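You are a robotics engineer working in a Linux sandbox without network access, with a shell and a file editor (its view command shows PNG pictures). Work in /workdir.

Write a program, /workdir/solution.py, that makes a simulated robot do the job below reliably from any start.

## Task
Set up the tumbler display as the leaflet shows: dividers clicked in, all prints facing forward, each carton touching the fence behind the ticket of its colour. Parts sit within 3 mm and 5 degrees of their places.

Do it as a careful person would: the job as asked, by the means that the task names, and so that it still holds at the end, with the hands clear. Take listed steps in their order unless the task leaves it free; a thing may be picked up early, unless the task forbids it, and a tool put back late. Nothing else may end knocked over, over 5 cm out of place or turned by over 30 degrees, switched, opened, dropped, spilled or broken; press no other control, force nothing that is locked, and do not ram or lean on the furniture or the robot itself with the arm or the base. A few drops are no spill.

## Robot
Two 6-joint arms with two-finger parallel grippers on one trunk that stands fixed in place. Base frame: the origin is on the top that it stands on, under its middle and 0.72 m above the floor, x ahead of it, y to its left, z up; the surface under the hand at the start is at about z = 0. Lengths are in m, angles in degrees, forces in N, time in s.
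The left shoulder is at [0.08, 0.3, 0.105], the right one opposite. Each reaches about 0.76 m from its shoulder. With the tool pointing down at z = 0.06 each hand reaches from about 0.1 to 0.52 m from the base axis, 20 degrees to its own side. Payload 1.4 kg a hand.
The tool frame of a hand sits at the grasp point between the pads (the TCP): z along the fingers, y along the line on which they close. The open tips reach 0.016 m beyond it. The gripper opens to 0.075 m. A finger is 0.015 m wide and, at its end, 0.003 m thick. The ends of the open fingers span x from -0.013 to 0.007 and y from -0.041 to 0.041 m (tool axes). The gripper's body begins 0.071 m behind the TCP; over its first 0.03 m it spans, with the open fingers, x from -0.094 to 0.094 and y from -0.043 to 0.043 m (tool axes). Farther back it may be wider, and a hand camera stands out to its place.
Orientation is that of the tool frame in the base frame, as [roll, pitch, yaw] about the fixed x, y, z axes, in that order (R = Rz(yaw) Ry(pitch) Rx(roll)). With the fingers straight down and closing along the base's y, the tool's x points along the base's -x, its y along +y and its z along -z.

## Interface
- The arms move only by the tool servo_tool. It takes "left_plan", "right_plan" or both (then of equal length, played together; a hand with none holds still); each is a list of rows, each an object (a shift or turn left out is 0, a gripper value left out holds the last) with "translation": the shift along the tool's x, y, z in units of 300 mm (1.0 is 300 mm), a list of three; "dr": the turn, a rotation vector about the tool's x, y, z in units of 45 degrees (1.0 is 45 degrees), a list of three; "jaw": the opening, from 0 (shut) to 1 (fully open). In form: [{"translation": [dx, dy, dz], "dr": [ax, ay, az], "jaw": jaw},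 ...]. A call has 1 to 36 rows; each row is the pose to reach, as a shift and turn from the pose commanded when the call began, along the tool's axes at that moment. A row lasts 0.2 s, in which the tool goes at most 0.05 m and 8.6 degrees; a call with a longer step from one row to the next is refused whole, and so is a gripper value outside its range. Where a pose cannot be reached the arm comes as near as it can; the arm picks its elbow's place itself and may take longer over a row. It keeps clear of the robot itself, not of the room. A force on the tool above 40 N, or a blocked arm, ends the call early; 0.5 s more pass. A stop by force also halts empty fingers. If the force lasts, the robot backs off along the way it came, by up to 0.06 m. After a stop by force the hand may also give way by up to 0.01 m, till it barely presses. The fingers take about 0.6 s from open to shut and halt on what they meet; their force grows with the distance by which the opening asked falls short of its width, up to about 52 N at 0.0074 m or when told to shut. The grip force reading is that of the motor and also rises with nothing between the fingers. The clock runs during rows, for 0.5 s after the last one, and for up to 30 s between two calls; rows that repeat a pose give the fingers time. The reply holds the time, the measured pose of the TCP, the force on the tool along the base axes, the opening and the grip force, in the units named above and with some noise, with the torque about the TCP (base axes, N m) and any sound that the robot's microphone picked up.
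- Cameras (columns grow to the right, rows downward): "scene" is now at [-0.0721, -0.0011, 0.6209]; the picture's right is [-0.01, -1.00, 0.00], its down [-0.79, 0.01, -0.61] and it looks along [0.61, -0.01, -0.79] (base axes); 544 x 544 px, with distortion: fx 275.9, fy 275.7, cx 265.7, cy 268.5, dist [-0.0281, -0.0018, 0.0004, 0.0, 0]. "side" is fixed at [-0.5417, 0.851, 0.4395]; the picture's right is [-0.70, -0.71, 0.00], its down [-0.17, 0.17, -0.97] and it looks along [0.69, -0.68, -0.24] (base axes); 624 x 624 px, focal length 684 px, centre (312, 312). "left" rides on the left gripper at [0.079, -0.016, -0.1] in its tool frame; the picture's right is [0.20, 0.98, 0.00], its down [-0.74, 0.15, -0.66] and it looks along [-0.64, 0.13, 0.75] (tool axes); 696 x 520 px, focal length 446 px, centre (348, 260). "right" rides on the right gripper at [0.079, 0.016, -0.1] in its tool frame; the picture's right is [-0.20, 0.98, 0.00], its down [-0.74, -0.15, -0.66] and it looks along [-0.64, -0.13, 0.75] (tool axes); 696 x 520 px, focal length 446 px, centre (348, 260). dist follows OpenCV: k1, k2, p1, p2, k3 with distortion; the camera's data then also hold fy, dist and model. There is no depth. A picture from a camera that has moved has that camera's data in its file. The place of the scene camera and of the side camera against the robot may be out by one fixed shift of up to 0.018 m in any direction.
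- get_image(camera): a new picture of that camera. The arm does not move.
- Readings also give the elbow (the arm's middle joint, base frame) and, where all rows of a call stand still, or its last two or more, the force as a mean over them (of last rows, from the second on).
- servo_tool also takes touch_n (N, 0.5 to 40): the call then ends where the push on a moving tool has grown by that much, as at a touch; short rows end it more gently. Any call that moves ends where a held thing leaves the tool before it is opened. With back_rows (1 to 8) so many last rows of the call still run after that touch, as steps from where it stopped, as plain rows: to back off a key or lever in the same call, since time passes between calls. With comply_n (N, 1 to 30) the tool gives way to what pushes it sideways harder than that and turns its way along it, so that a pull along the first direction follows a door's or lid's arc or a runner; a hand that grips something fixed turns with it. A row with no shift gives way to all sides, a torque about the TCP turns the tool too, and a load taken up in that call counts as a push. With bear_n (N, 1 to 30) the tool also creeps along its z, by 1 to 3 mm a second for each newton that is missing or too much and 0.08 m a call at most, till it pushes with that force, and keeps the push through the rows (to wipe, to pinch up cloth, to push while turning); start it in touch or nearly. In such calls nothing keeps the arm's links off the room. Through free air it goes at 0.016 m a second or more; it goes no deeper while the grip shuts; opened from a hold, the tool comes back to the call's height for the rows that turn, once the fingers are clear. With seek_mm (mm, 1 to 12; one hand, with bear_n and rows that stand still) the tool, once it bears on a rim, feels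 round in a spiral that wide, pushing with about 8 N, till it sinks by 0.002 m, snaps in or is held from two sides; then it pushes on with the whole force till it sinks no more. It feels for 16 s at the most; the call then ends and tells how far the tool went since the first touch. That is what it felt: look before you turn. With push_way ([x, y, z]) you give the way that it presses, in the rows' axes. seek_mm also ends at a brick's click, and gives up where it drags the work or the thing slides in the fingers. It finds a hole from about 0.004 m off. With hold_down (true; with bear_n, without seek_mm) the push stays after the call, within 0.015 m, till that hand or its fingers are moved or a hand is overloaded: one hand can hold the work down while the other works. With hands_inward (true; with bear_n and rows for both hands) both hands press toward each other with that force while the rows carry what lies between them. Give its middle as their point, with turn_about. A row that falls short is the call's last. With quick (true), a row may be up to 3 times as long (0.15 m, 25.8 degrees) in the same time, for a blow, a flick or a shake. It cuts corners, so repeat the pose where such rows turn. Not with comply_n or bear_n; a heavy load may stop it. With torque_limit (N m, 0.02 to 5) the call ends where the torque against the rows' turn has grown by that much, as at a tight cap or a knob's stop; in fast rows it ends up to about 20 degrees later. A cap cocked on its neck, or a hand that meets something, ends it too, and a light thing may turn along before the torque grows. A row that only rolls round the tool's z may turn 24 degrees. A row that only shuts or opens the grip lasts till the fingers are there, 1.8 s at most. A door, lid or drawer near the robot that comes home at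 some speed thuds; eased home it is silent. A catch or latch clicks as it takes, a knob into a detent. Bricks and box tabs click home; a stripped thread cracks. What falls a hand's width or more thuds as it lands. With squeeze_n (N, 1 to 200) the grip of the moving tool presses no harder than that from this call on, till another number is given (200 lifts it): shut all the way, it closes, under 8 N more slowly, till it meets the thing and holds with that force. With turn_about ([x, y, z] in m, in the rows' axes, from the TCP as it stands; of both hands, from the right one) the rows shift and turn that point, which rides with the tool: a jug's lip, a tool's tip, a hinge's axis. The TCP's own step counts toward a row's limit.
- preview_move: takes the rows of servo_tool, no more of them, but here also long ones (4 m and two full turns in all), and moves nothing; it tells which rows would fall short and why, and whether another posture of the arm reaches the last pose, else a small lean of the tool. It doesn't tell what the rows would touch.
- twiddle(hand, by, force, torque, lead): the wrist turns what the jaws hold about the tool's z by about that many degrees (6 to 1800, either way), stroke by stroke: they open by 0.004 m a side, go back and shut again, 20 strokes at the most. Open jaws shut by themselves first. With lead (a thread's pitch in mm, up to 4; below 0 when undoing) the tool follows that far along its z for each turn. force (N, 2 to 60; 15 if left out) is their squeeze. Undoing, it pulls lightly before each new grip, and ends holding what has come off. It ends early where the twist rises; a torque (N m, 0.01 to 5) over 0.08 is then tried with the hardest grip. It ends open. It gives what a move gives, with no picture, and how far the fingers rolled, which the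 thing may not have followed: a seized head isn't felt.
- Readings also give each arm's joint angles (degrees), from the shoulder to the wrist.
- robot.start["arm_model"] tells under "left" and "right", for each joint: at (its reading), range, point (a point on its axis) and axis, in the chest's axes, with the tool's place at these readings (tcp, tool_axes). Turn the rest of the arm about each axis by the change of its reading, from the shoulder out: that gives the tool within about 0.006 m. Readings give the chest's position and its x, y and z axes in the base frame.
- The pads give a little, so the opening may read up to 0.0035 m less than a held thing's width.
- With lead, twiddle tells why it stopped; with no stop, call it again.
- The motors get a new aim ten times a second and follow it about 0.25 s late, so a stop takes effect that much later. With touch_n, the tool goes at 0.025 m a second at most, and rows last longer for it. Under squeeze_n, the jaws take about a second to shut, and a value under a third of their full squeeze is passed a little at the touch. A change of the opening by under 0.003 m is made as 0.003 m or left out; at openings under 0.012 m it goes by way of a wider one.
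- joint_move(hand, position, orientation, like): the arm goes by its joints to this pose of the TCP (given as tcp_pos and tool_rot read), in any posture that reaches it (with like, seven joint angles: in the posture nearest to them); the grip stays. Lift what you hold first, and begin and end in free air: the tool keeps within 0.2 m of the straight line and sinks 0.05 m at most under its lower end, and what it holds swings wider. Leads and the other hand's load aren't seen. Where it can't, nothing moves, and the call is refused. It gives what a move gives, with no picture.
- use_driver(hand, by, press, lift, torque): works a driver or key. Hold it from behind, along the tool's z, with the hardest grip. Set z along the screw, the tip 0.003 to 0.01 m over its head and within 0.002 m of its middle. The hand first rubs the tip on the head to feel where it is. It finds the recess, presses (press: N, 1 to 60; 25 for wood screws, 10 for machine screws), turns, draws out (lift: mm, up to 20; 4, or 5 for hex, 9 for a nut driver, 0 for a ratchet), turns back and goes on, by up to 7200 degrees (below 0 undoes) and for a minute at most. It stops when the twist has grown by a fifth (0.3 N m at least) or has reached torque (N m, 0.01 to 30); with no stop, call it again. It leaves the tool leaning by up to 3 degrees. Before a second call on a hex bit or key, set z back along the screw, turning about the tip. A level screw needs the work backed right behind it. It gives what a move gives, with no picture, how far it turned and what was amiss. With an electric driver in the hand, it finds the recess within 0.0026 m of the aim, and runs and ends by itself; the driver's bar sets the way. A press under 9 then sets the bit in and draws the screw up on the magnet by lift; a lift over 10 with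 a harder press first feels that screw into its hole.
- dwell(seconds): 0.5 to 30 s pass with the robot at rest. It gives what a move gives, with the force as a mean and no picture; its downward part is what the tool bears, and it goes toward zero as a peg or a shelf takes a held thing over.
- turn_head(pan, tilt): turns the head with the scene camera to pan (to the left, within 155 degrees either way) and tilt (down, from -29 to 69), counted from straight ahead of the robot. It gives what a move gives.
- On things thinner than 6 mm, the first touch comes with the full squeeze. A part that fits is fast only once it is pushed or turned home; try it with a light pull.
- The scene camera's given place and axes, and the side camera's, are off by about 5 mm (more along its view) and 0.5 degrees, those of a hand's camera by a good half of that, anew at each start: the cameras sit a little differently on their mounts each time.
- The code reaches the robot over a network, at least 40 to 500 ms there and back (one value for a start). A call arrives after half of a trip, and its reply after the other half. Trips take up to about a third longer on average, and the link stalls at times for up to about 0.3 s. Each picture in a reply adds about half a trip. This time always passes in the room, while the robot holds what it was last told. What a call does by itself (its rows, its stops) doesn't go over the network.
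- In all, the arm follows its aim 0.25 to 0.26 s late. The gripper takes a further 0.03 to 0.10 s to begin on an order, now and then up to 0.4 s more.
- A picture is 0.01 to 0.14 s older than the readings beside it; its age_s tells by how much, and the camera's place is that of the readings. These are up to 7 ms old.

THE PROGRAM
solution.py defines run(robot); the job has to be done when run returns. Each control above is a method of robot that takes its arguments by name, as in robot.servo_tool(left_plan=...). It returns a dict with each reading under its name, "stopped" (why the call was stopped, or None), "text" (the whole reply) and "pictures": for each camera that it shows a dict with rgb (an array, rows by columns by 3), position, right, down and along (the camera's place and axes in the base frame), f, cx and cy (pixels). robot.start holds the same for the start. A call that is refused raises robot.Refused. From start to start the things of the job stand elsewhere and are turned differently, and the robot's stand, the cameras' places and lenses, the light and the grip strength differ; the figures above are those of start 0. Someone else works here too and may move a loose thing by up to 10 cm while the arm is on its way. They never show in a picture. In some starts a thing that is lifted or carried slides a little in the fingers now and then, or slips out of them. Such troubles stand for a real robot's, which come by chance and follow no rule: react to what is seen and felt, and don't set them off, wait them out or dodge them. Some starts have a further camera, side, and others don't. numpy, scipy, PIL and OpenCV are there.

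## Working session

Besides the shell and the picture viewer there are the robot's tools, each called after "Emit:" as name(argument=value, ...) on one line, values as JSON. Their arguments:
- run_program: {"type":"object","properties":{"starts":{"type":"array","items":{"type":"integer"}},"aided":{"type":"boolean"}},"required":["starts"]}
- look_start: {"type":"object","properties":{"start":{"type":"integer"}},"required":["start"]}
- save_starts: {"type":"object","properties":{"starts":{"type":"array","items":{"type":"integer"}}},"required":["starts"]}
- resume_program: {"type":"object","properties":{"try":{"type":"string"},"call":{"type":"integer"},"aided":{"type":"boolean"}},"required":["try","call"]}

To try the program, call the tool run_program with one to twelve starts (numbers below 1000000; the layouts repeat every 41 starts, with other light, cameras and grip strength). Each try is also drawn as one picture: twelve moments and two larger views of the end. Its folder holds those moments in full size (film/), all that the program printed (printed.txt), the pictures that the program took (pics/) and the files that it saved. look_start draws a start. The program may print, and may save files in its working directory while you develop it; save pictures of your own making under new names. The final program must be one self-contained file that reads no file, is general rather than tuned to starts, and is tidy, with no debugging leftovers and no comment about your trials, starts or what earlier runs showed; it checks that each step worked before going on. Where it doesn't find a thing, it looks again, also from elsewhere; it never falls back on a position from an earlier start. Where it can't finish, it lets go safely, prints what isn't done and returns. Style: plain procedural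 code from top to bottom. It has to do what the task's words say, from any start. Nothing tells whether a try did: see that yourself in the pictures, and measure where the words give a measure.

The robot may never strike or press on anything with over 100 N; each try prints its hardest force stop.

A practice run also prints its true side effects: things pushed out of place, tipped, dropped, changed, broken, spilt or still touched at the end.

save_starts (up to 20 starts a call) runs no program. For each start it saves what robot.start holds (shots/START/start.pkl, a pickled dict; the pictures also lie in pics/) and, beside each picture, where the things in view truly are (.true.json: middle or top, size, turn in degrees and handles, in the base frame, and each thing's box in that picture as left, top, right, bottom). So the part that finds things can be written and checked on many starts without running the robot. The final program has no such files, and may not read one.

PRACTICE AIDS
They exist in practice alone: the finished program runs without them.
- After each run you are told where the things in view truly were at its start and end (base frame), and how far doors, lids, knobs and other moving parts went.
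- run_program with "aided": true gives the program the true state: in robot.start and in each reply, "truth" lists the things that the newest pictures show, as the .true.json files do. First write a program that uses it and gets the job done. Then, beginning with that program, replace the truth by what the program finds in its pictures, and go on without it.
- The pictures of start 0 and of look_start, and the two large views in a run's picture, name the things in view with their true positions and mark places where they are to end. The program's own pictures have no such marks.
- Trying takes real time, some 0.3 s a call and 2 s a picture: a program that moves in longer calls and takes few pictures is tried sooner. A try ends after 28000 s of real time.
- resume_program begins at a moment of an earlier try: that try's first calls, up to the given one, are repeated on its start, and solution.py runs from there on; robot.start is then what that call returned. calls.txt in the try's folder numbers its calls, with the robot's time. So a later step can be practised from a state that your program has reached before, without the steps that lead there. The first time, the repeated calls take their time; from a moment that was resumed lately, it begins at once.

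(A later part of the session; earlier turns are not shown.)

```bash
cd /workdir; cat src/j_deck*; cat dev/res.py dev/dbg.py dev/exp4.py; ls dev; ls | head -80
```

```text
# ---------------------------------------------------------------- turning the deck to where the arms can work on it


def deck_ease(decks, steps, boxes=None):
    """For each of the steps to come and each pose of the deck: how easy the hardest step up to that one would be.
    With boxes (and one pose) the arms' room is checked too."""
    built = [box(np.eye(4), *part) for part in SHAPES['deck']['blocks']]
    built += [box(homes(kind, x)[0], SIZE[kind]) for kind, x in STEPS if (kind, x) not in steps]
    least = np.ones((len(steps) + 1, len(decks)))
    for k, (kind, x) in enumerate(steps):
        how, alive = HANDLING[kind], np.flatnonzero(least[k] > 0)
        best = np.zeros(len(alive))
        display = [(to_box @ inv(decks[0]), half) for to_box, half in built if boxes]
        gone = [name for step in steps[:k] if step[0] != kind for name in parts_for(*step)]
        takes = np.sort([[ease_to_take(hand, kind, pose_of(name), obstacles(name, *gone, *on_deck()) + display)
                          for hand in HANDS] for name in parts_for(kind, x)], 0)[-1 - sum(s[0] == kind == 'divider' for s in steps[:k])]
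        if kind == 'carton' or set(parts_for(kind, x)) & set(on_deck()):
            takes[:] = max(0.3, takes.max())
        for hand, take in zip(HANDS, takes) if len(alive) else ():
            body = hand_balls(hand, how['loose'])[FINGERS:]
            for home in homes(kind, x):
                tools = setting(kind, home)
                limit = np.minimum(take, gap(carry(tools, body[:, :3]), body[:, 3], built).min(0) / 0.015)
                limit = np.minimum(limit, 1.2 - 0.7 * GRASPS[kind][1])
                for some in np.array_split(np.flatnonzero(limit > 0), 8):
                    poses = decks[alive, None] @ tools[:, None, some]
                    eases = ease(hand, poses, how['loose'], boxes and boxes + display, boxes and PRESS.get(kind))
                    best = np.maximum(best, np.minimum(eases, limit[some]).max(1, initial=0))
        least[k + 1] = 0
        least[k + 1, alive] = np.minimum(least[k, alive], best)
        built.append(box(homes(kind, x)[0], SIZE[kind]))
    return least[1:]


def worth_of(eases):
    """How good a pose of the deck is: from 0 to 1, by how many steps in a row are easy there."""
    eases = np.sqrt(np.minimum(2 * eases, 1))
    return (eases[0] + eases.mean(0) + eases[-1]) / 3


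def on_deck():
    return ['deck'] + riders_of('deck')


def deck_steps(A, B):
    """How far poses of the deck are from each other, in steps of 20 mm or 10 degrees."""
    D = inv(A) @ B
    return np.hypot(norm(D[..., :2, 3], axis=-1) / 0.02, np.arctan2(D[..., 1, 0], D[..., 0, 0]) / (10 * DEG))


def deck_way(steps, now):
    """Poses that lead the deck, past all that stands round it, to a place that is worth clearly more for these
    steps than now; and that place's worth."""
    here, boxes = pose_of('deck'), obstacles(*on_deck())
    x, y, yaw = np.mgrid[-10:11, -10:11, -18:19]
    decks = place(here[0, 3] + x * 0.02, here[1, 3] + y * 0.02, yaw_of(here) + yaw * 10 * DEG)
    rim = shape(ring(0, 0, *SIZE['deck'][:2], 10), [], 15)['points']
    room = gap(carry(decks, rim), 0, boxes[1:] + [box(shift(*BASE[hand][:2]), (100, 210, 100)) for hand in HANDS])
    free = (room > min(0.008, room[10, 10, 18] - 0.003)) & (np.abs(decks[..., 0, 3] - 0.31) < max(0.13, abs(here[0, 3] - 0.31) + 0.01))
    toll = np.where(free, 100 * np.maximum(0, 0.03 - room), np.inf)
    for T in WORLD['stuck']:
        toll += 8 * (deck_steps(decks, T) < 1.2)
    strides = norm(np.mgrid[-1:2, -1:2, -1:2], axis=0)
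    cost = np.where(x * x + y * y + yaw * yaw, np.inf, 0)
    for _ in range(40):
        cost = np.minimum(cost, grey_erosion(cost, structure=-strides, mode='constant', cval=np.inf) + toll)
    cells = np.argwhere(np.isfinite(cost) & (room > 0.015) & ((x + y + yaw) % 3 == 0))
    worth = worth_of(deck_ease(decks[tuple(cells.T)], steps))
    bonus = 3 * np.minimum(room - 0.04, 0)[tuple(cells.T)] - 0.004 * cost[tuple(cells.T)]
    best, cost = (now + 0.03 if now > 0.1 else -1, [], now), np.pad(cost, 1, constant_values=np.inf)
    for _ in range(30 if len(cells) else 0):
        k = np.where(worth > 0, worth + bonus, -np.inf).argmax()
        if worth[k] <= 0 or worth[k] + bonus[k] < best[0] + 0.03:
            break
        exact, way, cell = worth_of(deck_ease(decks[tuple(cells[k])][None], steps, boxes))[0], [], cells[k]
        while cost[tuple(cell + 1)] > 0:
            way.insert(0, decks[tuple(cell)])
            around = cost[tuple(slice(i, i + 3) for i in cell)] + np.where(strides, strides, np.inf)
            cell = cell + np.unravel_index(around.argmin(), around.shape) - 1
        if exact > now + 0.03 and exact + bonus[k] > best[0]:
            grips = grips_for(way)
            exact *= grips < 5
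            if exact and exact + bonus[k] - 0.02 * grips > best[0]:
                best = exact + bonus[k] - 0.02 * grips, way, exact
                DEV.say('   candidate', f(way[-1]), g([worth[k], exact, bonus[k], grips], 2))  #D
        near = np.abs(cells - cells[k]).max(1) <= 2
        worth[near] = np.minimum(worth[near], exact + 0.1)
        worth[k] = 0
    return best[1:]


def deck_grasp(way):
    """The hand, the handle (the deck's ridge, or the header once that is in it) and the grasp that bring the deck
    farthest along these poses, and over how many of them."""
    handle = 'header' if THINGS['header']['on'] == 'deck' else 'deck'
    here, grasps, best = pose_of('deck'), inv(pose_of('deck')) @ pose_of(handle) @ GRASPS[handle][0], (0, None, None, 0)
    lead = np.clip(wrap(yaw_of(way[-1]) - yaw_of(here)), -25 * DEG, 25 * DEG)
    tools = np.array(way)[:, None] @ grasps
    ahead = shift(*tools[..., :3, 3].T).swapaxes(0, 1)
    ahead = ahead @ turn(2, lead) @ inv(ahead) @ tools
    for hand in HANDS:
        start = ease(hand, taking(handle, pose_of(handle))[:2], HANDLING[handle]['opening'], obstacles(handle))
        along = np.minimum.accumulate(np.minimum(start, ease(hand, np.stack([tools, ahead]), 0.02, obstacles(*on_deck()))))
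        score = np.sqrt(np.clip(along, 0, 0.5)).sum(0) * (1 - 0.3 * GRASPS[handle][1] - 2 * grasps[:, 2, 3])
        if score.max() > best[0]:
            best = (score.max(), hand, score.argmax(), (along[:, score.argmax()] > 0).sum())
    return best[1], handle, best[2], best[3]


def grips_for(way):
    """How many grips it takes to bring the deck along these poses; 5 stands for too many."""
    here, grips = THINGS['deck']['at'], 0
    while way and grips < 5:
        count = deck_grasp(way)[3]
        THINGS['deck']['at'], way, grips = way[count - 1], way[count:], grips + 1 if count else 5
    THINGS['deck']['at'] = here
    return grips


def drag_deck(way):
    """Slides the deck along these poses, as far as one grip allows. The grip gives, so the hand has to lead;
    it bears down on the header to keep that in its slot. Gives the poses that are left."""
    hand, handle, chosen, count = deck_grasp(way)
    if not count:
        return []
    DEV.say('DRAG', hand, handle, f(GRASPS[handle][0][chosen]), count, 'of', len(way), f(pose_of('deck')), f(way[-1]))  #D
    park(other(hand))
    close_on(hand, handle, chosen, (RIDGE[0] if handle == 'deck' else SIZE[handle])[1] * MM)
    start = pose_of('deck')
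    aim, grasp, spent = pose_of(hand), inv(start) @ pose_of(hand), 0
    for _ in range(count + 6):
        here, before = pose_of('deck'), pose_of(hand)
        sizes = deck_steps(here, np.array(way[:count]))
        k = min(sizes.argmin() + (2 if sizes.min() < 1 else 1), count - 1)
        miss = twist(inv(here) @ way[k]) * (1, 1, 0, 0, 0, 1) * min(0.9, 2 / sizes[k])
        lag = twist(inv(here @ grasp) @ here @ nudge(miss) @ inv(here) @ aim)
        excess = max(1, norm(lag[:3]) / 0.09, norm(lag[3:]) / (60 * DEG))
        goal, spent = here @ grasp @ nudge(lag / excess), spent + (excess > 1)
        if sizes[-1] < 0.4 or spent > 2 or slack(ik(hand, goal)) < 0:
            break
        down = [push((0, 0, -5 * (handle == 'header')), shift(*pose_of(hand)[:3, 3]))] * 2
        stop = glide(hand, [aim, goal], 0.008 if norm(lag[:3]) < 0.04 else 0.004, down)
        aim, moved = pose_of(hand) if stop else goal, twist(inv(here) @ pose_of(hand) @ inv(before) @ here)
        displace('deck', moved * (0.8, 0.8, 0, 0, 0, 0.7), (10, 10, 0, 0, 0, 6))
        found = look(['scene', hand], 'deck')
        DEV.say('  drag', k, f(inv(way[k]) @ pose_of('deck')), 'lag', f(lag), 'grip', f(inv(pose_of('deck') @ grasp) @ pose_of(hand)), ARMS[hand]['width'], ARMS[hand]['force'])  #D
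        if stop or not found or not EMPTY < ARMS[hand]['width'] < 0.03:
            break
    if ARMS[hand]['width'] > EMPTY:
        glide(hand, [aim, pose_of('deck') @ grasp], 0.008, np.zeros((2, 6)))
    let_go(hand, HANDLING[handle]['opening'])
    doubt('deck', (5, 5, 0, 0, 0, 3))
    look(['scene', hand], 'deck')
    sizes = deck_steps(pose_of('deck'), np.array(way))
    if deck_steps(start, pose_of('deck')) < 0.4:
        WORLD['stuck'].append(way[k])
        return []
    return way[sizes.argmin() + (sizes.min() < 0.8):]


def arrange(steps):
    """Brings the deck to where the next steps are easy; cartons that hem it in are set aside first."""
    aside = []
    for attempt in range(7):
        eases = deck_ease(pose_of('deck')[None], steps, obstacles(*on_deck()))
        now = worth_of(eases)[0]
        DEV.say('  deck ease', g(eases, 2), now)  #D
        if now > 0.8 or (eases[0, 0] > 0.25 and (steps != STEPS or attempt > 1)):
            return
        way, worth = deck_way(steps, now)
        if worth < 0.45 and make_room('deck', 0.3, aside):
            continue
        if not way:
            return
        for _ in range(5):
            way = drag_deck(way)
            if len(way) < 2 or worth_of(deck_ease(pose_of('deck')[None], steps, obstacles(*on_deck())))[0] > worth - 0.05:
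                break

def resumed(robot, run, k, which=-1):
    """dev: take up the belief of an earlier try at a trouble"""
    start=robot.start
    robot.start=pickle.load(open(f'/workdir/shots/{int(run.split("start")[1])%41}/start.pkl','rb'))
    begin(robot)
    restore(pickle.load(open(f'/workdir/runs/{run}/trouble{k}.pkl','rb'))[which][1]); DEV.n=DEV.pics=0
    for t in THINGS.values(): t.pop('tried',None)
    done=[t['done'] for t in THINGS.values() if t.get('done')]
    return [s for s in STEPS if s not in done]
import os,pickle,time
class DEV:
    n=0; last=None; im=None; log=[]; out='.'; quiet=False; truth=None
    def draw(im,view,model,T,boxes,col,scale=1):
        k,uv,n=in_sight(view,model,T,boxes)
        for u in uv: cv2.circle(im,tuple((((u+.5)*scale-.5)*16).astype(int)),12,col,-1,cv2.LINE_AA,4)
    def image(view,scale=1):
        im=np.clip(view['rgb'][...,::-1],0,255).astype('u1').copy()
        return cv2.resize(im,None,fx=scale,fy=scale,interpolation=cv2.INTER_CUBIC)
    def located(view,name,m,T0,T1,boxes,share,seen,z,found):
        if view['rgb'] is not DEV.last: DEV.last=view['rgb']; DEV.n+=1; DEV.im=DEV.image(view); DEV.row=0
        if not found: DEV.draw(DEV.im,view,m,T0,boxes,(255,0,255))
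        DEV.draw(DEV.im,view,m,T1,boxes,(0,255,0) if found else (0,0,255)); DEV.row+=1
        cv2.putText(DEV.im,f'{DEV.n} {name} {share:.2f} {seen} z{norm(z):.1f}',(4,len(DEV.im)-16*DEV.row+10),0,.5,(0,255,255),1,cv2.LINE_AA)
        cv2.imwrite(f'{DEV.out}/v{DEV.n:03d}.jpg',DEV.im)
        v=twist(inv(T0)@T1)
        if not DEV.quiet: print(f'    v{DEV.n} {view["camera"][:5]} {name} {"ok" if found else "MISS"} {share:.2f}/{seen} z={norm(z):.1f}',f(v))
def f(v):
    v=np.asarray(v)
    if v.shape==(4,4): v=twist(v)
    return '['+' '.join('%.1f'%x for x in v[:3]/MM)+(' | '+' '.join('%.1f'%x for x in v[3:]/DEG) if len(v)>3 else '')+']'
def g(v,k=1): return '['+' '.join('%.*f'%(k,x) for x in np.ravel(v))+']'
def _sent(hand,part,opening,options,reply):
    DEV.log.append(('move',hand,np.vstack([ARMS[hand]['aim'],part]),ARMS[hand]['q'],opening,options,{k:v for k,v in reply.items() if k!='truth'}))
    if reply.get('truth'): DEV.truth=reply['truth']
DEV.sent=_sent
DEV.say=lambda *a:print(*a,flush=True)
def _true(x):
    return place(*x['centre'][:2],x['yaw']*DEG+(np.pi/2 if 'divider' in x['name'] else 0),x['centre'][2])
def _check(name):
    tr=WORLD['robot'].truth if hasattr(WORLD['robot'],'truth') else None
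    if not tr: return
    D=[x for x in tr if 'deck' in x['name']]; k=THINGS[name]['kind']; c=pose_of(name)@shift(z=SIZE[k][2]/2e3)
    X=[x for x in tr if k in x['name']]
    if not D or not X: return
    x=min(X,key=lambda x:norm(x['centre']-c[:3,3])); D=place(*D[0]['centre'][:2],D[0]['yaw']*DEG)
    print('  TRUE',name,'in deck',f((inv(D)@_true(x))[:3,3]),'believed',f((inv(pose_of('deck'))@c)[:3,3]),'tilt',x['tilt'],'yaw',round(np.degrees(yaw_of(inv(D)@_true(x)))),x['foot_top_z'])
DEV.check=_check
def _end():
    tr=WORLD['robot'].get_image(camera='scene').get('truth') or []
    D=[place(*x['centre'][:2],x['yaw']*DEG) for x in tr if 'deck' in x['name']]
    for x in tr if D else []: print('END',x['name'],f((inv(D[0])@_true(x))[:3,3]),'tilt',x['tilt'],'yaw',round(np.degrees(yaw_of(inv(D[0])@_true(x)))))
DEV.end=_end
DEV.trail=[]; DEV.placed={}
def _felt(way,start,held):
    k=int(np.abs(way).argmax()); t=np.array(DEV.trail); DEV.trail=[]
    print('  feel',g(way,0),'from',f(start),'to',f(t[-1,:3]*MM),'held' if held else 'free',len(t))
    print('    trail',' '.join('%.1f%s/%.1f'%(r[k],'' if k==2 else ',%.1f'%r[2],r[3]) for r in t))
DEV.felt=_felt
def _moved(tr):
    D=[place(*x['centre'][:2],x['yaw']*DEG) for x in tr if 'deck' in x['name']]
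    for x in tr if D else []:
        p=(inv(D[0])@_true(x))[:3,3]/MM; z=[v for k,v in (('carton',81),('ticket',26),('fence',25),('divider',36)) if k in x['name']]
        if z and abs(p[0])<110 and abs(p[1])<86 and abs(p[2]-z[0])<2:
            key=(x['name'],round(p[0]/33)); v=np.r_[p[:2],x['tilt']]; old=DEV.placed.get(key)
            if old is None or (np.abs(v-old)>(2.4,2.2,2.5)).any():
                if old is not None: print('  MOVED',key,g(old),'->',g(v),'v',DEV.n)
                DEV.placed[key]=v
class Spy:
    def __init__(s,r): s.r=r; s.truth=r.start.get('truth'); s.start=r.start; s.Refused=r.Refused
    def __getattr__(s,k):
        def call(**kw):
            r=getattr(s.r,k)(**kw)
            DEV.pics+=k=='get_image'
            if k=='get_image' and r.get('truth'): s.truth=r['truth']; _moved(s.truth)
            return r
        return call
def setup_truth(robot):
    begin(robot if isinstance(robot,Spy) else Spy(robot))
    add_truth(robot.start['truth'])
def add_truth(tr):
    O={}
    for x in tr: O.setdefault(x['name'],[]).append(place(*x['centre'][:2],x['yaw']*DEG))
    def add(n,k,on,T,s):
        if n not in THINGS: set_thing(n,on,T,s,kind=k,shape=SHAPES[k])
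    F=(4,4,.1,.02,.02,1)
    if 'display deck' in O: add('deck','deck',None,O['display deck'][0],F)
    if 'header board' in O:
        H=O['header board'][0]; add('header rack','header rack',None,H,F); add('header','header','header rack',shift(z=.005),IN_SLOT); add('fence','fence','header rack',shift(0,-.046,.005),IN_SLOT)
        add('divider rack','divider rack',None,H@place(.03,-.174,np.pi/2),F)
        for i in range(4): add(f'divider {i+1}','divider','divider rack',shift(0,.04*i-.06,.006),IN_SLOT)
        add('ticket rack','ticket rack',None,H@shift(.58,-.214),F)
        for c,x in (('blue',-.062),('yellow',0),('pink',.062)): add(f'ticket {round(x/.062)+2}','ticket','ticket rack',shift(x,0,.005),IN_SLOT); THINGS[f'ticket {round(x/.062)+2}']['colour']=c
    for i,T in enumerate(O.get('little tumbler carton',[])): add(list(LANES)[i]+' carton','carton',None,T,F); THINGS[list(LANES)[i]+' carton'].update(colour=list(LANES)[i],votes=np.array([1.,0,0,0]))
    if 'leaflet' in O and 'leaflet' not in THINGS: set_thing('leaflet',None,O['leaflet'][0]@shift(0,-.094)@LEAFLET_LEAN,(4,4,4,1,1,1),kind='leaflet',shape=SHAPES['leaflet'])
def run(robot):
    import traceback,sys
    old=sys.stdout; sys.stdout=open('out.txt','w',buffering=1)
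    try: run2(Spy(robot)); DEV.end()
    except Exception: traceback.print_exc(file=sys.stdout); print('CRASH'); old.write(traceback.format_exc()[-200:])
    finally: pickle.dump(DEV.log,open('log.pkl','wb')); sys.stdout=old
DEV.pics=0; DEV.ring=[]; DEV.troubles=0
def snapshot():
    import copy
    return copy.deepcopy(({n:{k:v for k,v in t.items() if k!='shape'} for n,t in THINGS.items()},{h:dict(a,heard='') for h,a in ARMS.items()},WORLD['errors'],DEV.pics,DEV.n))
def restore(s):
    import copy
    T,A,WORLD['errors'],DEV.pics,DEV.n=copy.deepcopy(s); THINGS.clear(); THINGS.update(T); ARMS.update(A)
    for n,t in THINGS.items(): t['shape']=SHAPES.get(t['kind'] or n) if 'fingers' not in n else finger_shape(n.split()[0],.075)
_take_view=take_view
def take_view(eye):
    DEV.ring=DEV.ring[-11:]+[(eye,snapshot())]
    return _take_view(eye)
def _trouble(self,*a):
    Exception.__init__(self,*a)
    if 'OFFLINE' in globals(): return
    import traceback
    DEV.troubles+=1; print('RAISE',DEV.troubles,*a,'@',' '.join(x.name for x in traceback.extract_stack()[-7:-1]),'call',len(DEV.log)+DEV.pics)
    if DEV.troubles<12: pickle.dump(DEV.ring+[('now',snapshot())],open(f'trouble{DEV.troubles}.pkl','wb'))
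Trouble.__init__=_trouble

def doubt_between(name, on, T):
    A = outward(inv(T)) @ (errors_of(name) - errors_of(on))
    return A @ WORLD['errors'] @ A.T
def run2(robot):
    steps=resumed(robot,'039_start251',3)
    print(steps)
    recover()
    persist(do_step, steps)
    for hand in HANDS: get_clear(hand)
F
S
all3.sh
an1.py
an10.py
an11.py
an12.py
an13.py
an14.py
an15.py
an16.py
an2.py
an20.py
an21.py
an22.py
an3.py
an30.py
an4.py
an40.py
an41.py
an42.py
an43.py
an44.py
an45.py
an46.py
an47.py
an48.py
an49.py
an5.py
an50.py
an51.py
an52.py
an53.py
an54.py
an55.py
an56.py
an57.py
an58.py
an59.py
an6.py
an60.py
an7.py
an8.py
an9.py
br.py
build.py
chk.py
cx.py
dbg.py
e1.py
e2.py
e20.py
e3.py
e4.py
e5.py
ed.py
endchk.py
ev.sh
ex1.py
ex2.py
ex3.py
ex4.py
ex5.py
ex6.py
ex7.py
ex8.py
ex9.py
exp1.py
exp1m.py
exp2.py
exp3.py
exp4.py
explib.py
f1.py
f2.py
fits.pkl
fr.py
fs.py
g1.py
g2.py
g3.py
kin.py
kin0.py
lean_stat.py
lg.py
lim.pkl
ln.py
load.py
mont.py
mv.py
mv2.py
names.py
p1.py
p2.py
p3.py
p4.py
p5.py
plot.py
pr.sh
q1.py
replay.py
res.py
rp.py
sm.sh
study.py
study2.py
t1.py
t2.py
t3.py
t4.py
t5.py
t6.py
t7.py
t8.py
t9.py
tk.py
top.py
views0.pkl
dev
pics
runs
shots
solution.py
src
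src_bak11
src_bak12
start0
tab.py
```

```bash
cd /workdir/dev; cat an60.py; python3 an60.py 2>&1 | tail -40; ls ../runs | tail -60 | tr '\n' ' '
```

```text
import pickle,sys,glob,os,re
tot=0
for d in sorted(glob.glob('../runs/0[234]*')):
    try: log=pickle.load(open(d+'/log.pkl','rb')); out=open(d+'/out.txt').read()
    except Exception: continue
    n=len(re.findall('^  gripped',out,re.M)); tot+=n
    ev=[(i,m[-1][m[1]+'_gripper_width']) for i,m in enumerate(log) if m[0]=='move' and m[-1]['stopped'] and 'left the' in m[-1]['stopped']]
    sl=[(a,round(float(b))) for a,b in re.findall(r'v\d+ \w+ +([a-z]+(?: carton)?)[ \d]*~ ok [^\[]*\[\S+ \S+ (\S+)',out) if abs(float(b))>5]
    if ev or sl: print(d[8:],n,'left',ev[:4],'slid',sl[:6])
print(tot)
025_start44 20 left [] slid [('pink carton', 22), ('pink carton', 5), ('pink carton', -6)]
025_start56 4 left [] slid [('divider', 34), ('divider', -38)]
026_start207 27 left [(42, 0.0), (92, 0.0)] slid [('ticket', -6)]
026_start220 66 left [] slid [('header', -11)]
027_start205 2 left [] slid [('header', -24)]
027_start208 21 left [(1679, 0.0064), (1692, 0.0062)] slid []
028_start205 16 left [] slid [('yellow carton', -6)]
028_start212 17 left [] slid [('divider', -5), ('blue carton', -6)]
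029_start247 23 left [(577, 0.0072), (714, 0.0072)] slid []
029_start250 11 left [(19, 0.0346), (660, 0.0256)] slid []
029_start256 21 left [(662, 0.007)] slid []
029_start257 15 left [(510, 0.0368)] slid [('fence', -6), ('yellow carton', -5), ('pink carton', -5), ('pink carton', 11), ('pink carton', 10)]
031_start258 27 left [(100, 0.0), (853, 0.0075), (861, 0.0065)] slid []
031_start260 17 left [] slid [('ticket', -7)]
031_start263 26 left [(827, 0.007)] slid []
031_start264 15 left [(799, 0.007)] slid []
031_start265 9 left [(77, 0.0289)] slid []
033_start263 4 left [(30, 0.0)] slid []
035_start267 17 left [] slid [('blue carton', 17)]
035_start269 19 left [(44, 0.0)] slid [('divider', -7)]
036_start275 17 left [(39, 0.0)] slid []
039_start251 18 left [] slid [('yellow carton', 6), ('pink carton', 6), ('pink carton', 8), ('pink carton', 12)]
039_start252 11 left [] slid [('fence', -17), ('yellow carton', -21)]
039_start278 22 left [] slid [('pink carton', -6)]
042_start251 2 left [] slid [('pink carton', -6)]
043_start252 12 left [(311, 0.0)] slid []
043_start282 15 left [(297, 0.0), (405, 0.0301)] slid [('divider', -6)]
043_start283 20 left [(396, 0.0359)] slid []
043_start284 21 left [] slid [('yellow carton', -6), ('yellow carton', 6), ('yellow carton', -5), ('yellow carton', 7), ('yellow carton', -7), ('blue carton', -5)]
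982
026_start205 026_start206 026_start207 026_start208 026_start209 026_start220 027_start205 027_start208 027_start220 028_start205 028_start207 028_start208 028_start212 029_start247 029_start250 029_start254 029_start255 029_start256 029_start257 030_start254 030_start256 031_start258 031_start259 031_start260 031_start263 031_start264 031_start265 032_start263 032_start264 033_start263 033_start264 034_start263 035_start266 035_start267 035_start268 035_start269 035_start270 035_start271 036_start272 036_start273 036_start274 036_start275 036_start276 036_start277 037_start16 038_start16 039_start251 039_start252 039_start262 039_start278 039_start279 039_start280 041_start251 042_start251 043_start252 043_start262 043_start281 043_start282 043_start283 043_start284 
```

```bash
cd /workdir/runs; grep -n -B22 -A6 'RAISE 1 ' 043_start252/out.txt | cut -c1-200; echo ======; grep -n -B14 -A4 'RAISE 1 ' 043_start282/out.txt | cut -c1-200; cat 043_start252/printed.txt | tail -30 | cut -c1-300
```

```text
561-    travel left 1 gap [6 106 110 109 49] [6.3] [-62 25 73 79 9 -50] [0]
562-    v165 left  deck ok 0.76/352 z=0.5 [-1.7 -1.2 0.2 | 0.0 0.0 0.1]
563-    v165 left  divider 1 ok 0.91/81 z=1.1 [-0.0 0.7 0.2 | 0.8 -0.6 0.2]
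564-  seat divider 1 [-0.0 0.6 0.3 | 0.8 -0.6 0.2]
565-  TRUE divider 1 in deck [99.7 9.2 36.0] believed [98.8 7.7 36.3] tilt 0 yaw -89 [0.008, 0.064]
566-DONE divider 1 [-0.0 0.6 0.3 | 0.8 -0.6 0.2]
567-    v166 scene deck ok 0.60/465 z=0.1 [0.0 -0.0 0.0 | 0.0 0.0 -0.0]
568-    v166 scene leaflet stand ok 0.85/369 z=0.5 [0.1 -0.1 0.0 | 0.0 -0.0 -0.0]
569-    v166 scene yellow carton ok 0.91/230 z=0.5 [-0.0 -0.1 -0.0 | 0.0 0.0 -0.0]
570-    v166 scene pink carton ok 0.79/191 z=0.2 [0.0 -0.0 -0.0 | -0.0 -0.0 -0.0]
571-    v166 scene blue carton ok 0.90/231 z=0.1 [0.0 -0.0 -0.0 | -0.0 0.0 -0.0]
572-  deck ease [0.53 0.53 0.53 0.53 0.27 0.27 0.12] 0.7775162176419789
573-PLAN fence 0 0.6430133164673191 left [-66.0 0.0 32.4 | 0.0 165.0 0.0]
574-    travel left 0 gap [47 98 60 44 21] [21.0] [-5 -11 124 65 15 84] [0]
575-    v167 left  header rack ok 0.83/229 z=1.7 [-0.8 -1.3 -3.5 | 0.4 0.5 0.2]
576-    v167 left  fence ok 0.87/102 z=1.2 [-0.1 0.3 -0.2 | -3.6 -0.2 0.0]
577-    v168 left  header rack ok 0.80/253 z=1.4 [1.6 -0.4 -0.1 | 0.0 -0.1 -0.2]
578-    v168 left  fence ok 0.84/111 z=0.7 [-0.0 -0.0 -0.3 | -0.1 -0.1 0.0]
579-  gripped 0.0022 [-1.3 0.1 -2.9 | -4.6 0.4 1.4]
580-    v169 left  fence~ MISS 0.39/55 z=2.2 [-0.3 -0.6 -19.1 | -0.5 -0.3 0.0]
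581-  ways [16.4 17.6 1.8 12.3] -1 1 [2.4 3.5]
582-    travel left 1 gap [16 79 90 72 -0] [-0.5] [-62 34 69 56 -2 -19] [0]
583:RAISE 1 the fence slipped out of the fingers @ find_slot approach travel drive send check_grips call 460
584-Trouble: the fence slipped out of the fingers
585-    travel left 0 gap [64 107 122 119 52] [51.9] [25 -30 72 48 0 0] [0]
586-    v170 scene deck ok 0.65/612 z=0.1 [0.0 -0.0 0.0 | 0.0 -0.0 -0.0]
587-    v170 scene leaflet stand ok 0.84/486 z=0.4 [-0.0 -0.0 0.0 | 0.0 -0.0 -0.0]
588-    v170 scene yellow carton ok 0.93/230 z=0.4 [-0.0 -0.0 0.0 | 0.0 0.0 -0.0]
589-    v170 scene pink carton ok 0.82/191 z=0.1 [0.0 0.0 -0.0 | -0.0 -0.0 -0.0]
======
423-    v130 scene pink carton MISS 0.86/17 z=0.2 [-0.0 0.0 0.0 | -0.0 0.0 0.0]
424-    v130 scene blue carton MISS 0.00/0 z=0.0 [0.0 0.0 0.0 | -0.0 0.0 0.0]
425-  deck ease [0.80 0.80 0.80 0.80 0.80 0.80 0.80] 1.0
426-PLAN fence 0 0.840112734526836 left [49.5 0.0 34.0 | 0.0 180.0 0.0]
427-    travel right 2 gap [57 66 116 123 52] [31.8] [-25 -30 72 48 0 0] [0]
428-    travel left 0 gap [54 124 127 124 23] [22.6] [-15 25 85 70 0 76] [0]
429-    v131 left  header rack ok 0.89/150 z=1.3 [-4.2 -2.0 -3.1 | 0.0 0.8 -0.4]
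430-    v131 left  fence ok 0.81/55 z=0.1 [0.1 -0.0 0.0 | 0.0 -0.0 0.0]
431-    v132 left  header rack ok 0.83/145 z=1.6 [-0.8 0.0 0.1 | 0.3 0.2 0.2]
432-    v132 left  fence ok 0.86/59 z=0.6 [-0.1 -0.0 -0.1 | 0.1 0.0 0.0]
433-  gripped 0.0021 [-0.5 1.5 0.2 | -0.5 -0.2 0.2]
434-    v133 left  fence ok 0.96/36 z=0.7 [0.3 -0.0 -1.7 | 0.2 -0.4 0.1]
435-  ways [8.6 6.5 12.7 2.2] 1 -1 [2.4 3.5]
436-    travel left 2 gap [10 73 114 75 2] [2.2] [-70 33 72 76 -7 39] [0]
437:RAISE 1 the fence slipped out of the fingers @ find_slot approach travel drive send check_grips call 409
438-Trouble: the fence slipped out of the fingers
439-    travel left 0 gap [87 127 126 123 52] [51.9] [25 -30 72 48 0 0] [0]
440-    v134 scene deck ok 0.75/600 z=0.2 [0.0 0.0 0.0 | 0.0 -0.0 -0.0]
441-    v134 scene leaflet stand ok 0.93/352 z=0.3 [0.0 -0.1 0.1 | 0.0 0.0 -0.0]
```

```bash
cd /workdir/dev; python3 mv2.py 043_start252:170 043_start282:134 043_start252:168 043_start252:169; sed -n 589,640p ../runs/043_start252/out.txt | cut -c1-160; cat mv2.py rp.py
```

```text
    v170 scene pink carton ok 0.82/191 z=0.1 [0.0 0.0 -0.0 | -0.0 -0.0 -0.0]
    v170 scene blue carton ok 0.90/231 z=0.1 [0.0 -0.0 -0.0 | -0.0 0.0 0.0]
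    watch left ('fence',) 200 [5.41 5.98 6.81]
    travel left 0 gap [51 121 121 92 69] [50.6] [-16 -2 96 79 12 -12] [0]
    v171 left  fence ok 0.69/112 z=1.8 [-6.2 -4.8 -12.6 | -0.8 -0.3 0.0]
    v172 scene deck ok 0.65/612 z=0.1 [0.0 -0.0 0.0 | 0.0 -0.0 -0.0]
    v172 scene leaflet stand ok 0.84/486 z=0.4 [-0.0 -0.0 0.0 | 0.0 -0.0 -0.0]
    v172 scene yellow carton ok 0.92/230 z=0.4 [-0.0 -0.0 -0.0 | 0.0 0.0 -0.0]
    v172 scene pink carton ok 0.81/191 z=0.2 [0.0 0.0 -0.0 | -0.0 -0.0 -0.0]
    v172 scene blue carton ok 0.90/231 z=0.1 [0.0 -0.0 -0.0 | -0.0 0.0 0.0]
  deck ease [0.00 0.00 0.00 0.00 0.00 0.00 0.00] 0.0
TURN yellow carton right [430.3 -587.5 0.0 | 0.0 0.0 96.9]
    travel left 0 gap [70 92 121 122 52] [51.9] [25 -30 72 48 0 0] [0]
    travel right 0 gap [49 89 91 81 16] [15.7] [-44 -29 118 81 -20 -62] [0]
    v173 right yellow carton ok 0.98/102 z=0.9 [-5.1 -2.0 2.0 | 0.3 0.9 0.5]
    travel right 3 gap [29 66 73 55 16] [15.7] [-44 -29 118 81 -20 -62] [0]
    v174 right yellow carton ok 0.97/126 z=0.6 [0.6 -1.1 -0.1 | -0.1 -0.1 0.3]
    v175 right yellow carton ok 0.94/123 z=0.4 [-0.3 -0.0 0.0 | -0.1 0.0 -0.1]
  gripped 0.0554 [0.4 2.1 -1.5 | -0.3 -0.1 0.3]
    v176 right yellow carton ok 0.96/79 z=1.5 [-1.2 -1.5 0.1 | -0.1 0.7 0.1]
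    travel right 2 gap [25 54 57 83 37] [25.3] [-40 40 49 76 -17 -45] [0]
    v177 right yellow carton ok 0.98/79 z=0.4 [-0.2 -0.4 -0.1 | -0.1 0.1 -0.1]
    v178 scene yellow carton ok 1.00/38 z=0.4 [-0.1 -1.3 1.3 | -0.1 0.1 -0.0]
  set [0.9 1.6 -1.1 | 0.1 -0.1 -0.2] [ 2.3 -2.8  1.6]
    v179 right yellow carton ok 0.97/124 z=1.1 [1.1 2.1 -1.7 | 0.1 0.1 -0.0]
    v180 scene yellow carton ok 0.77/113 z=0.8 [1.1 -0.1 -0.0 | -0.0 -0.0 -0.2]
  deck ease [0.00 0.00 0.00 0.00 0.00 0.00 0.00] 0.0
TURN pink carton right [182.6 -587.1 0.0 | 0.0 0.0 10.6]
    travel right 0 gap [19 38 51 36 17] [16.9] [-30 -15 110 66 -12 -32] [0]
    v181 right pink carton ok 0.98/89 z=0.9 [1.3 -0.0 1.7 | 0.0 0.0 0.5]
    travel right 2 gap [28 92 92 66 17] [16.9] [-30 -15 110 66 -12 -32] [0]
    v182 right pink carton ok 0.98/127 z=0.7 [-1.0 1.0 0.0 | 0.1 -0.1 -0.1]
    v183 right pink carton ok 0.96/129 z=1.0 [0.9 -1.1 -0.0 | -0.1 -0.0 0.1]
  gripped 0.0554 [1.8 0.3 -0.4 | -0.3 0.3 0.2]
    v184 right pink carton ok 0.98/79 z=1.0 [-0.5 -0.9 0.3 | 0.3 0.2 0.3]
    travel right 1 gap [29 90 91 92 37] [29.1] [-66 -3 107 54 5 13] [0]
    v185 right pink carton~ ok 0.96/81 z=0.7 [0.5 -0.2 -4.1 | -0.5 -0.3 -0.1]
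    v186 scene pink carton MISS 0.00/0 z=0.0 [-0.0 0.0 0.0 | 0.0 0.0 0.0]
  set [-0.5 1.5 1.6 | 0.3 -0.1 0.3] [ 0.4 -0.6  5. ]
    v187 right pink carton ok 0.90/122 z=1.3 [0.5 2.9 1.3 | 0.0 0.5 0.1]
    v188 scene pink carton MISS 0.00/0 z=0.0 [0.0 0.0 0.0 | -0.0 0.0 -0.0]
  deck ease [0.00 0.00 0.00 0.00 0.00 0.00 0.00] 0.0
PLAN fence 0 -inf left [-82.5 0.0 28.8 | 0.0 120.0 0.0]
RAISE 2 no hand can bring the fence to its place @ run run set_up persist do_step fetch call 511
Trouble: no hand can bring the fence to its place
    travel right 0 gap [21 92 92 92 52] [20.6] [-25 -30 72 48 0 0] [0]
    v189 scene deck ok 0.65/612 z=0.1 [0.0 -0.0 0.0 | 0.0 -0.0 -0.0]
    v189 scene leaflet stand ok 0.84/486 z=0.4 [-0.0 -0.0 0.0 | 0.0 -0.0 -0.0]
    v189 scene yellow carton ok 0.82/231 z=0.7 [-0.2 -0.5 -0.0 | -0.0 0.0 0.0]
    v189 scene pink carton ok 0.99/50 z=0.7 [1.3 1.7 -0.0 | 0.0 -0.0 0.0]
    v189 scene blue carton ok 0.90/231 z=0.1 [0.0 0.0 -0.0 | -0.0 0.0 0.0]
    v190 scene deck ok 0.65/612 z=0.1 [0.0 -0.0 0.0 | 0.0 -0.0 -0.0]
import sys,cv2,numpy as np
# usage: mv2.py RUN:n[:x0,y0,x1,y1] ...
ims=[]
for a in sys.argv[1:]:
    p=a.split(':'); i=cv2.imread(f'/workdir/runs/{p[0]}/v{int(p[1]):03d}.jpg')
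    if len(p)>2: x0,y0,x1,y1=map(int,p[2].split(',')); i=i[y0:y1,x0:x1]
    s=min(520/i.shape[0],696/i.shape[1]); i=cv2.resize(i,None,fx=s,fy=s,interpolation=cv2.INTER_CUBIC)
    o=np.zeros((520,696,3),'u1'); o[:i.shape[0],:i.shape[1]]=i[:520,:696]; ims.append(o)
c=1 if len(ims)==1 else 2 if len(ims)<=4 else 3
while len(ims)%c: ims.append(ims[0]*0)
im=np.vstack([np.hstack(ims[i:i+c]) for i in range(0,len(ims),c)])
if im.shape[1]>1600: im=cv2.resize(im,None,fx=1600/im.shape[1],fy=1600/im.shape[1],interpolation=cv2.INTER_AREA)
cv2.imwrite('/workdir/pics/a.png',im)
import json
from PIL import Image
def pics(run):
    out=[]
    for fn in sorted(glob.glob(f'../runs/{run}/pics/*.png')):
        if os.path.basename(fn).startswith('000'): continue
        j=json.load(open(fn[:-4]+'.json')); j['rgb']=np.array(Image.open(fn).convert('RGB')); j['eye']=fn.split('_')[-1][:-4]; out.append(j)
    return out
```

View /workdir/pics/a.png

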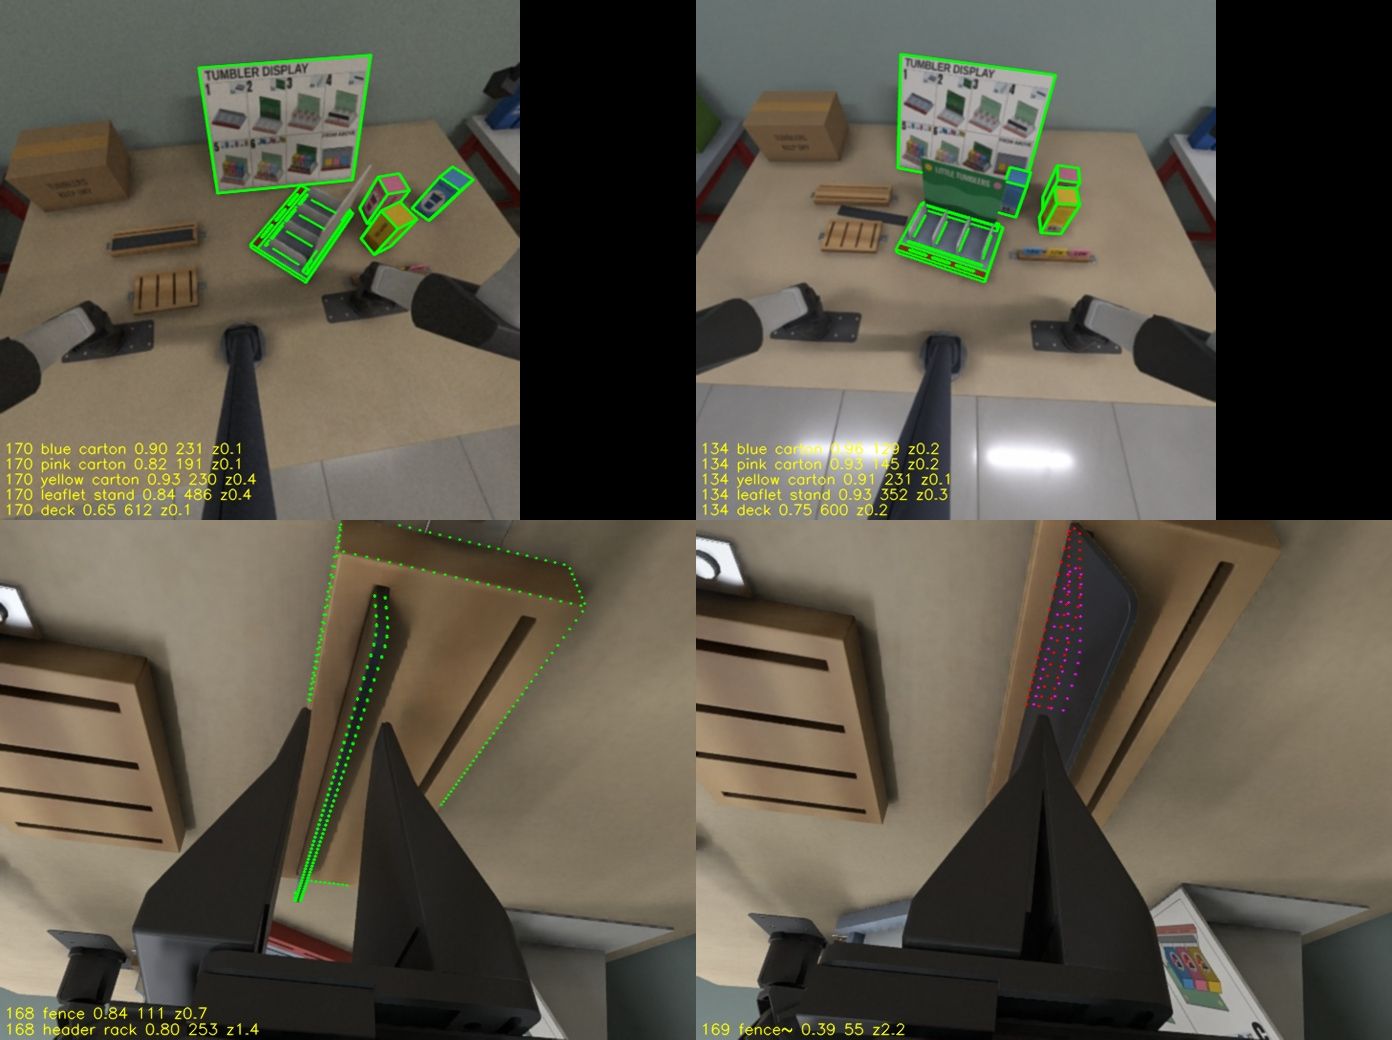

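```bash
cd /workdir/runs; grep -n 'ticket [123] ok' 043_start281/out.txt | awk '{print $2,$3,$5,$7}' | sort -t/ -k2 -n -r | head -30 | tr '\n' ';'; grep -n 'PLAN' 043_start281/out.txt | cut -c1-80;  grep -n -A22 'PLAN ticket 1\|PLAN divider 1' 043_start281/out.txt | grep ' v[0-9]' | cut -c1-70
```

```text
v298 left 3 0.67/92;v346 right 1 0.77/74;v272 left 2 0.78/73;v363 right 2 0.71/72;v348 left 3 0.68/72;v9 right 3 0.88/71;v9 right 2 0.88/71;v8 right 3 0.92/71;v8 right 2 0.92/71;v8 right 1 0.77/71;v364 right 3 0.92/71;v364 right 2 0.88/71;v364 right 1 0.81/71;v362 left 3 0.81/71;v362 left 2 0.92/71;v362 left 1 0.88/71;v361 left 3 0.87/71;v359 left 2 0.70/71;v357 left 2 0.78/71;v356 left 2 0.87/71;v355 left 1 0.77/71;v354 left 1 0.91/71;v353 left 3 0.76/71;v353 left 2 0.77/71;v353 left 1 0.87/71;v350 left 2 0.85/71;v350 left 1 0.86/71;v349 left 2 0.76/71;v349 left 1 0.85/71;v348 left 1 0.74/71;120:PLAN header 0 0.6452763811409905 right [80.0 -0.0 130.0 | -142.8 0.0 109.6]
175:PLAN divider 3 -99 0.8790769541084508 left [0.0 0.0 35.0 | -173.9 0.0 46.6]
232:PLAN divider 4 -33 0.8756863842063952 left [0.0 0.0 35.0 | -173.9 0.0 46.6]
288:PLAN divider 2 33 0.7846250592737593 left [12.0 -0.0 35.7 | -176.5 0.0 35.1]
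343:PLAN divider 1 99 0.7098766253560489 left [12.0 -0.0 35.7 | -176.5 0.0 35.1]
399:PLAN fence 0 0.8837129294426367 left [-49.5 0.0 34.0 | -180.0 0.0 0.0]
467:PLAN yellow carton -66 0.9769200303942314 right [0.0 0.0 88.3 | -170.4 0.0 5
530:PLAN pink carton 0 1.0581632653061224 right [0.0 0.0 89.0 | -173.9 0.0 46.6]
598:PLAN blue carton 66 0.665848497287538 right [0.0 0.0 91.2 | -179.6 0.0 11.8]
753:PLAN pink carton 0 1.0642330683323893 right [0.0 0.0 89.7 | -176.5 0.0 35.1]
925:PLAN ticket 2 -66 0.9198860785656688 right [0.0 0.0 35.4 | -178.5 0.0 23.5]
1031:PLAN ticket 3 0 0.9521658949463006 right [0.0 0.0 36.2 | -179.6 0.0 11.8]
1112:PLAN ticket 1 66 0.9803070871281592 right [0.0 0.0 36.2 | -179.6 0.0 11.8]
346-    v113 left  divider rack ok 0.85/141 z=0.5 [1.7 -1.4 -0.5 | -0.
348-    v114 left  divider rack ok 0.77/218 z=0.9 [-0.2 -0.5 0.1 | 0.0
349-    v114 left  divider 1 ok 0.79/105 z=0.2 [-0.1 0.0 -0.0 | 0.1 0.
350-    v115 left  divider rack ok 0.80/213 z=0.6 [-0.2 0.3 -0.1 | 0.0
351-    v115 left  divider 1 ok 0.83/103 z=0.4 [-0.1 -0.0 0.0 | -0.0 0
353-    v116 left  divider 1 ok 0.72/49 z=0.6 [0.3 0.0 -0.2 | 0.1 0.4 
356-    v117 left  deck ok 0.67/193 z=1.0 [1.6 0.4 -0.7 | 0.0 -0.4 0.2
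360-    v118 right deck ok 0.69/376 z=0.9 [2.0 5.5 -1.8 | 0.5 -0.0 -0.
361-    v119 left  deck ok 0.67/123 z=1.3 [-1.9 -0.2 -0.0 | -0.1 -0.1 
362-    v120 right divider 1 ok 0.79/98 z=1.2 [1.8 0.6 1.7 | 0.2 -0.4 
363-    v121 left  divider 1 ok 0.92/49 z=0.6 [-0.0 -0.2 -0.1 | -0.1 -
1115-    v312 right ticket rack ok 0.80/158 z=1.5 [-3.9 -2.5 2.4 | -0.
1116-    v312 right ticket 1 ok 0.89/71 z=0.7 [-0.1 -0.5 -0.0 | -0.9 0
1117-    v313 right ticket rack ok 0.81/151 z=0.7 [0.4 0.1 -0.1 | 0.1 
1118-    v313 right ticket 1 ok 0.87/71 z=0.2 [0.1 0.0 0.0 | 0.0 -0.0 
1120-    v314 right ticket 1 ok 0.95/47 z=0.9 [-1.1 -0.3 0.3 | -0.3 0.
1125-    v315 right deck ok 0.82/176 z=1.4 [2.4 3.5 -3.6 | -0.3 -0.0 -
1126-    v316 left  deck ok 0.63/238 z=0.8 [-1.9 -0.8 0.9 | -0.5 0.4 0
1127-    v316 left  ticket 1 MISS 0.63/69 z=2.2 [-1.2 -0.1 -4.0 | 0.1 
1128-    v317 right ticket 1 ok 0.84/46 z=0.7 [0.0 0.2 0.3 | 0.2 0.2 0
1131-    v318 right deck ok 0.83/158 z=0.9 [-1.4 -0.2 1.0 | -0.1 0.4 0
1132-    v319 left  deck ok 0.61/238 z=0.3 [0.0 -0.1 -0.0 | -0.1 -0.0 
1133-    v319 left  ticket 1 ok 0.70/69 z=1.5 [-1.5 0.0 -2.6 | -0.0 0.
1134-    v320 right ticket 1 ok 0.92/48 z=0.5 [0.1 0.0 0.0 | -0.0 -0.1
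```

```bash
cd /workdir/dev; python3 mv2.py 043_start281:8 043_start281:316 043_start281:114 043_start281:120; python3 -c "
import json;d=json.load(open('/workdir/shots/0/pics/000_scene.true.json'));print([x for x in (d if isinstance(d,list) else d['things']) if 'ticket' in x['name'] or 'fence' in x['name']][:2])"
```

```text
[{'name': 'front fence', 'centre': [0.438, 0.3, 0.023], 'size': [0.21, 0.003, 0.036], 'yaw': -90.0, 'tilt': 0, 'foot_top_z': [0.005, 0.041], 'box': [114, 250, 190, 256]}, {'name': 'yellow price ticket', 'centre': [0.27, -0.28, 0.024], 'size': [0.048, 0.003, 0.038], 'yaw': -90.0, 'tilt': 0, 'foot_top_z': [0.005, 0.043], 'box': [362, 299, 385, 306]}]
```

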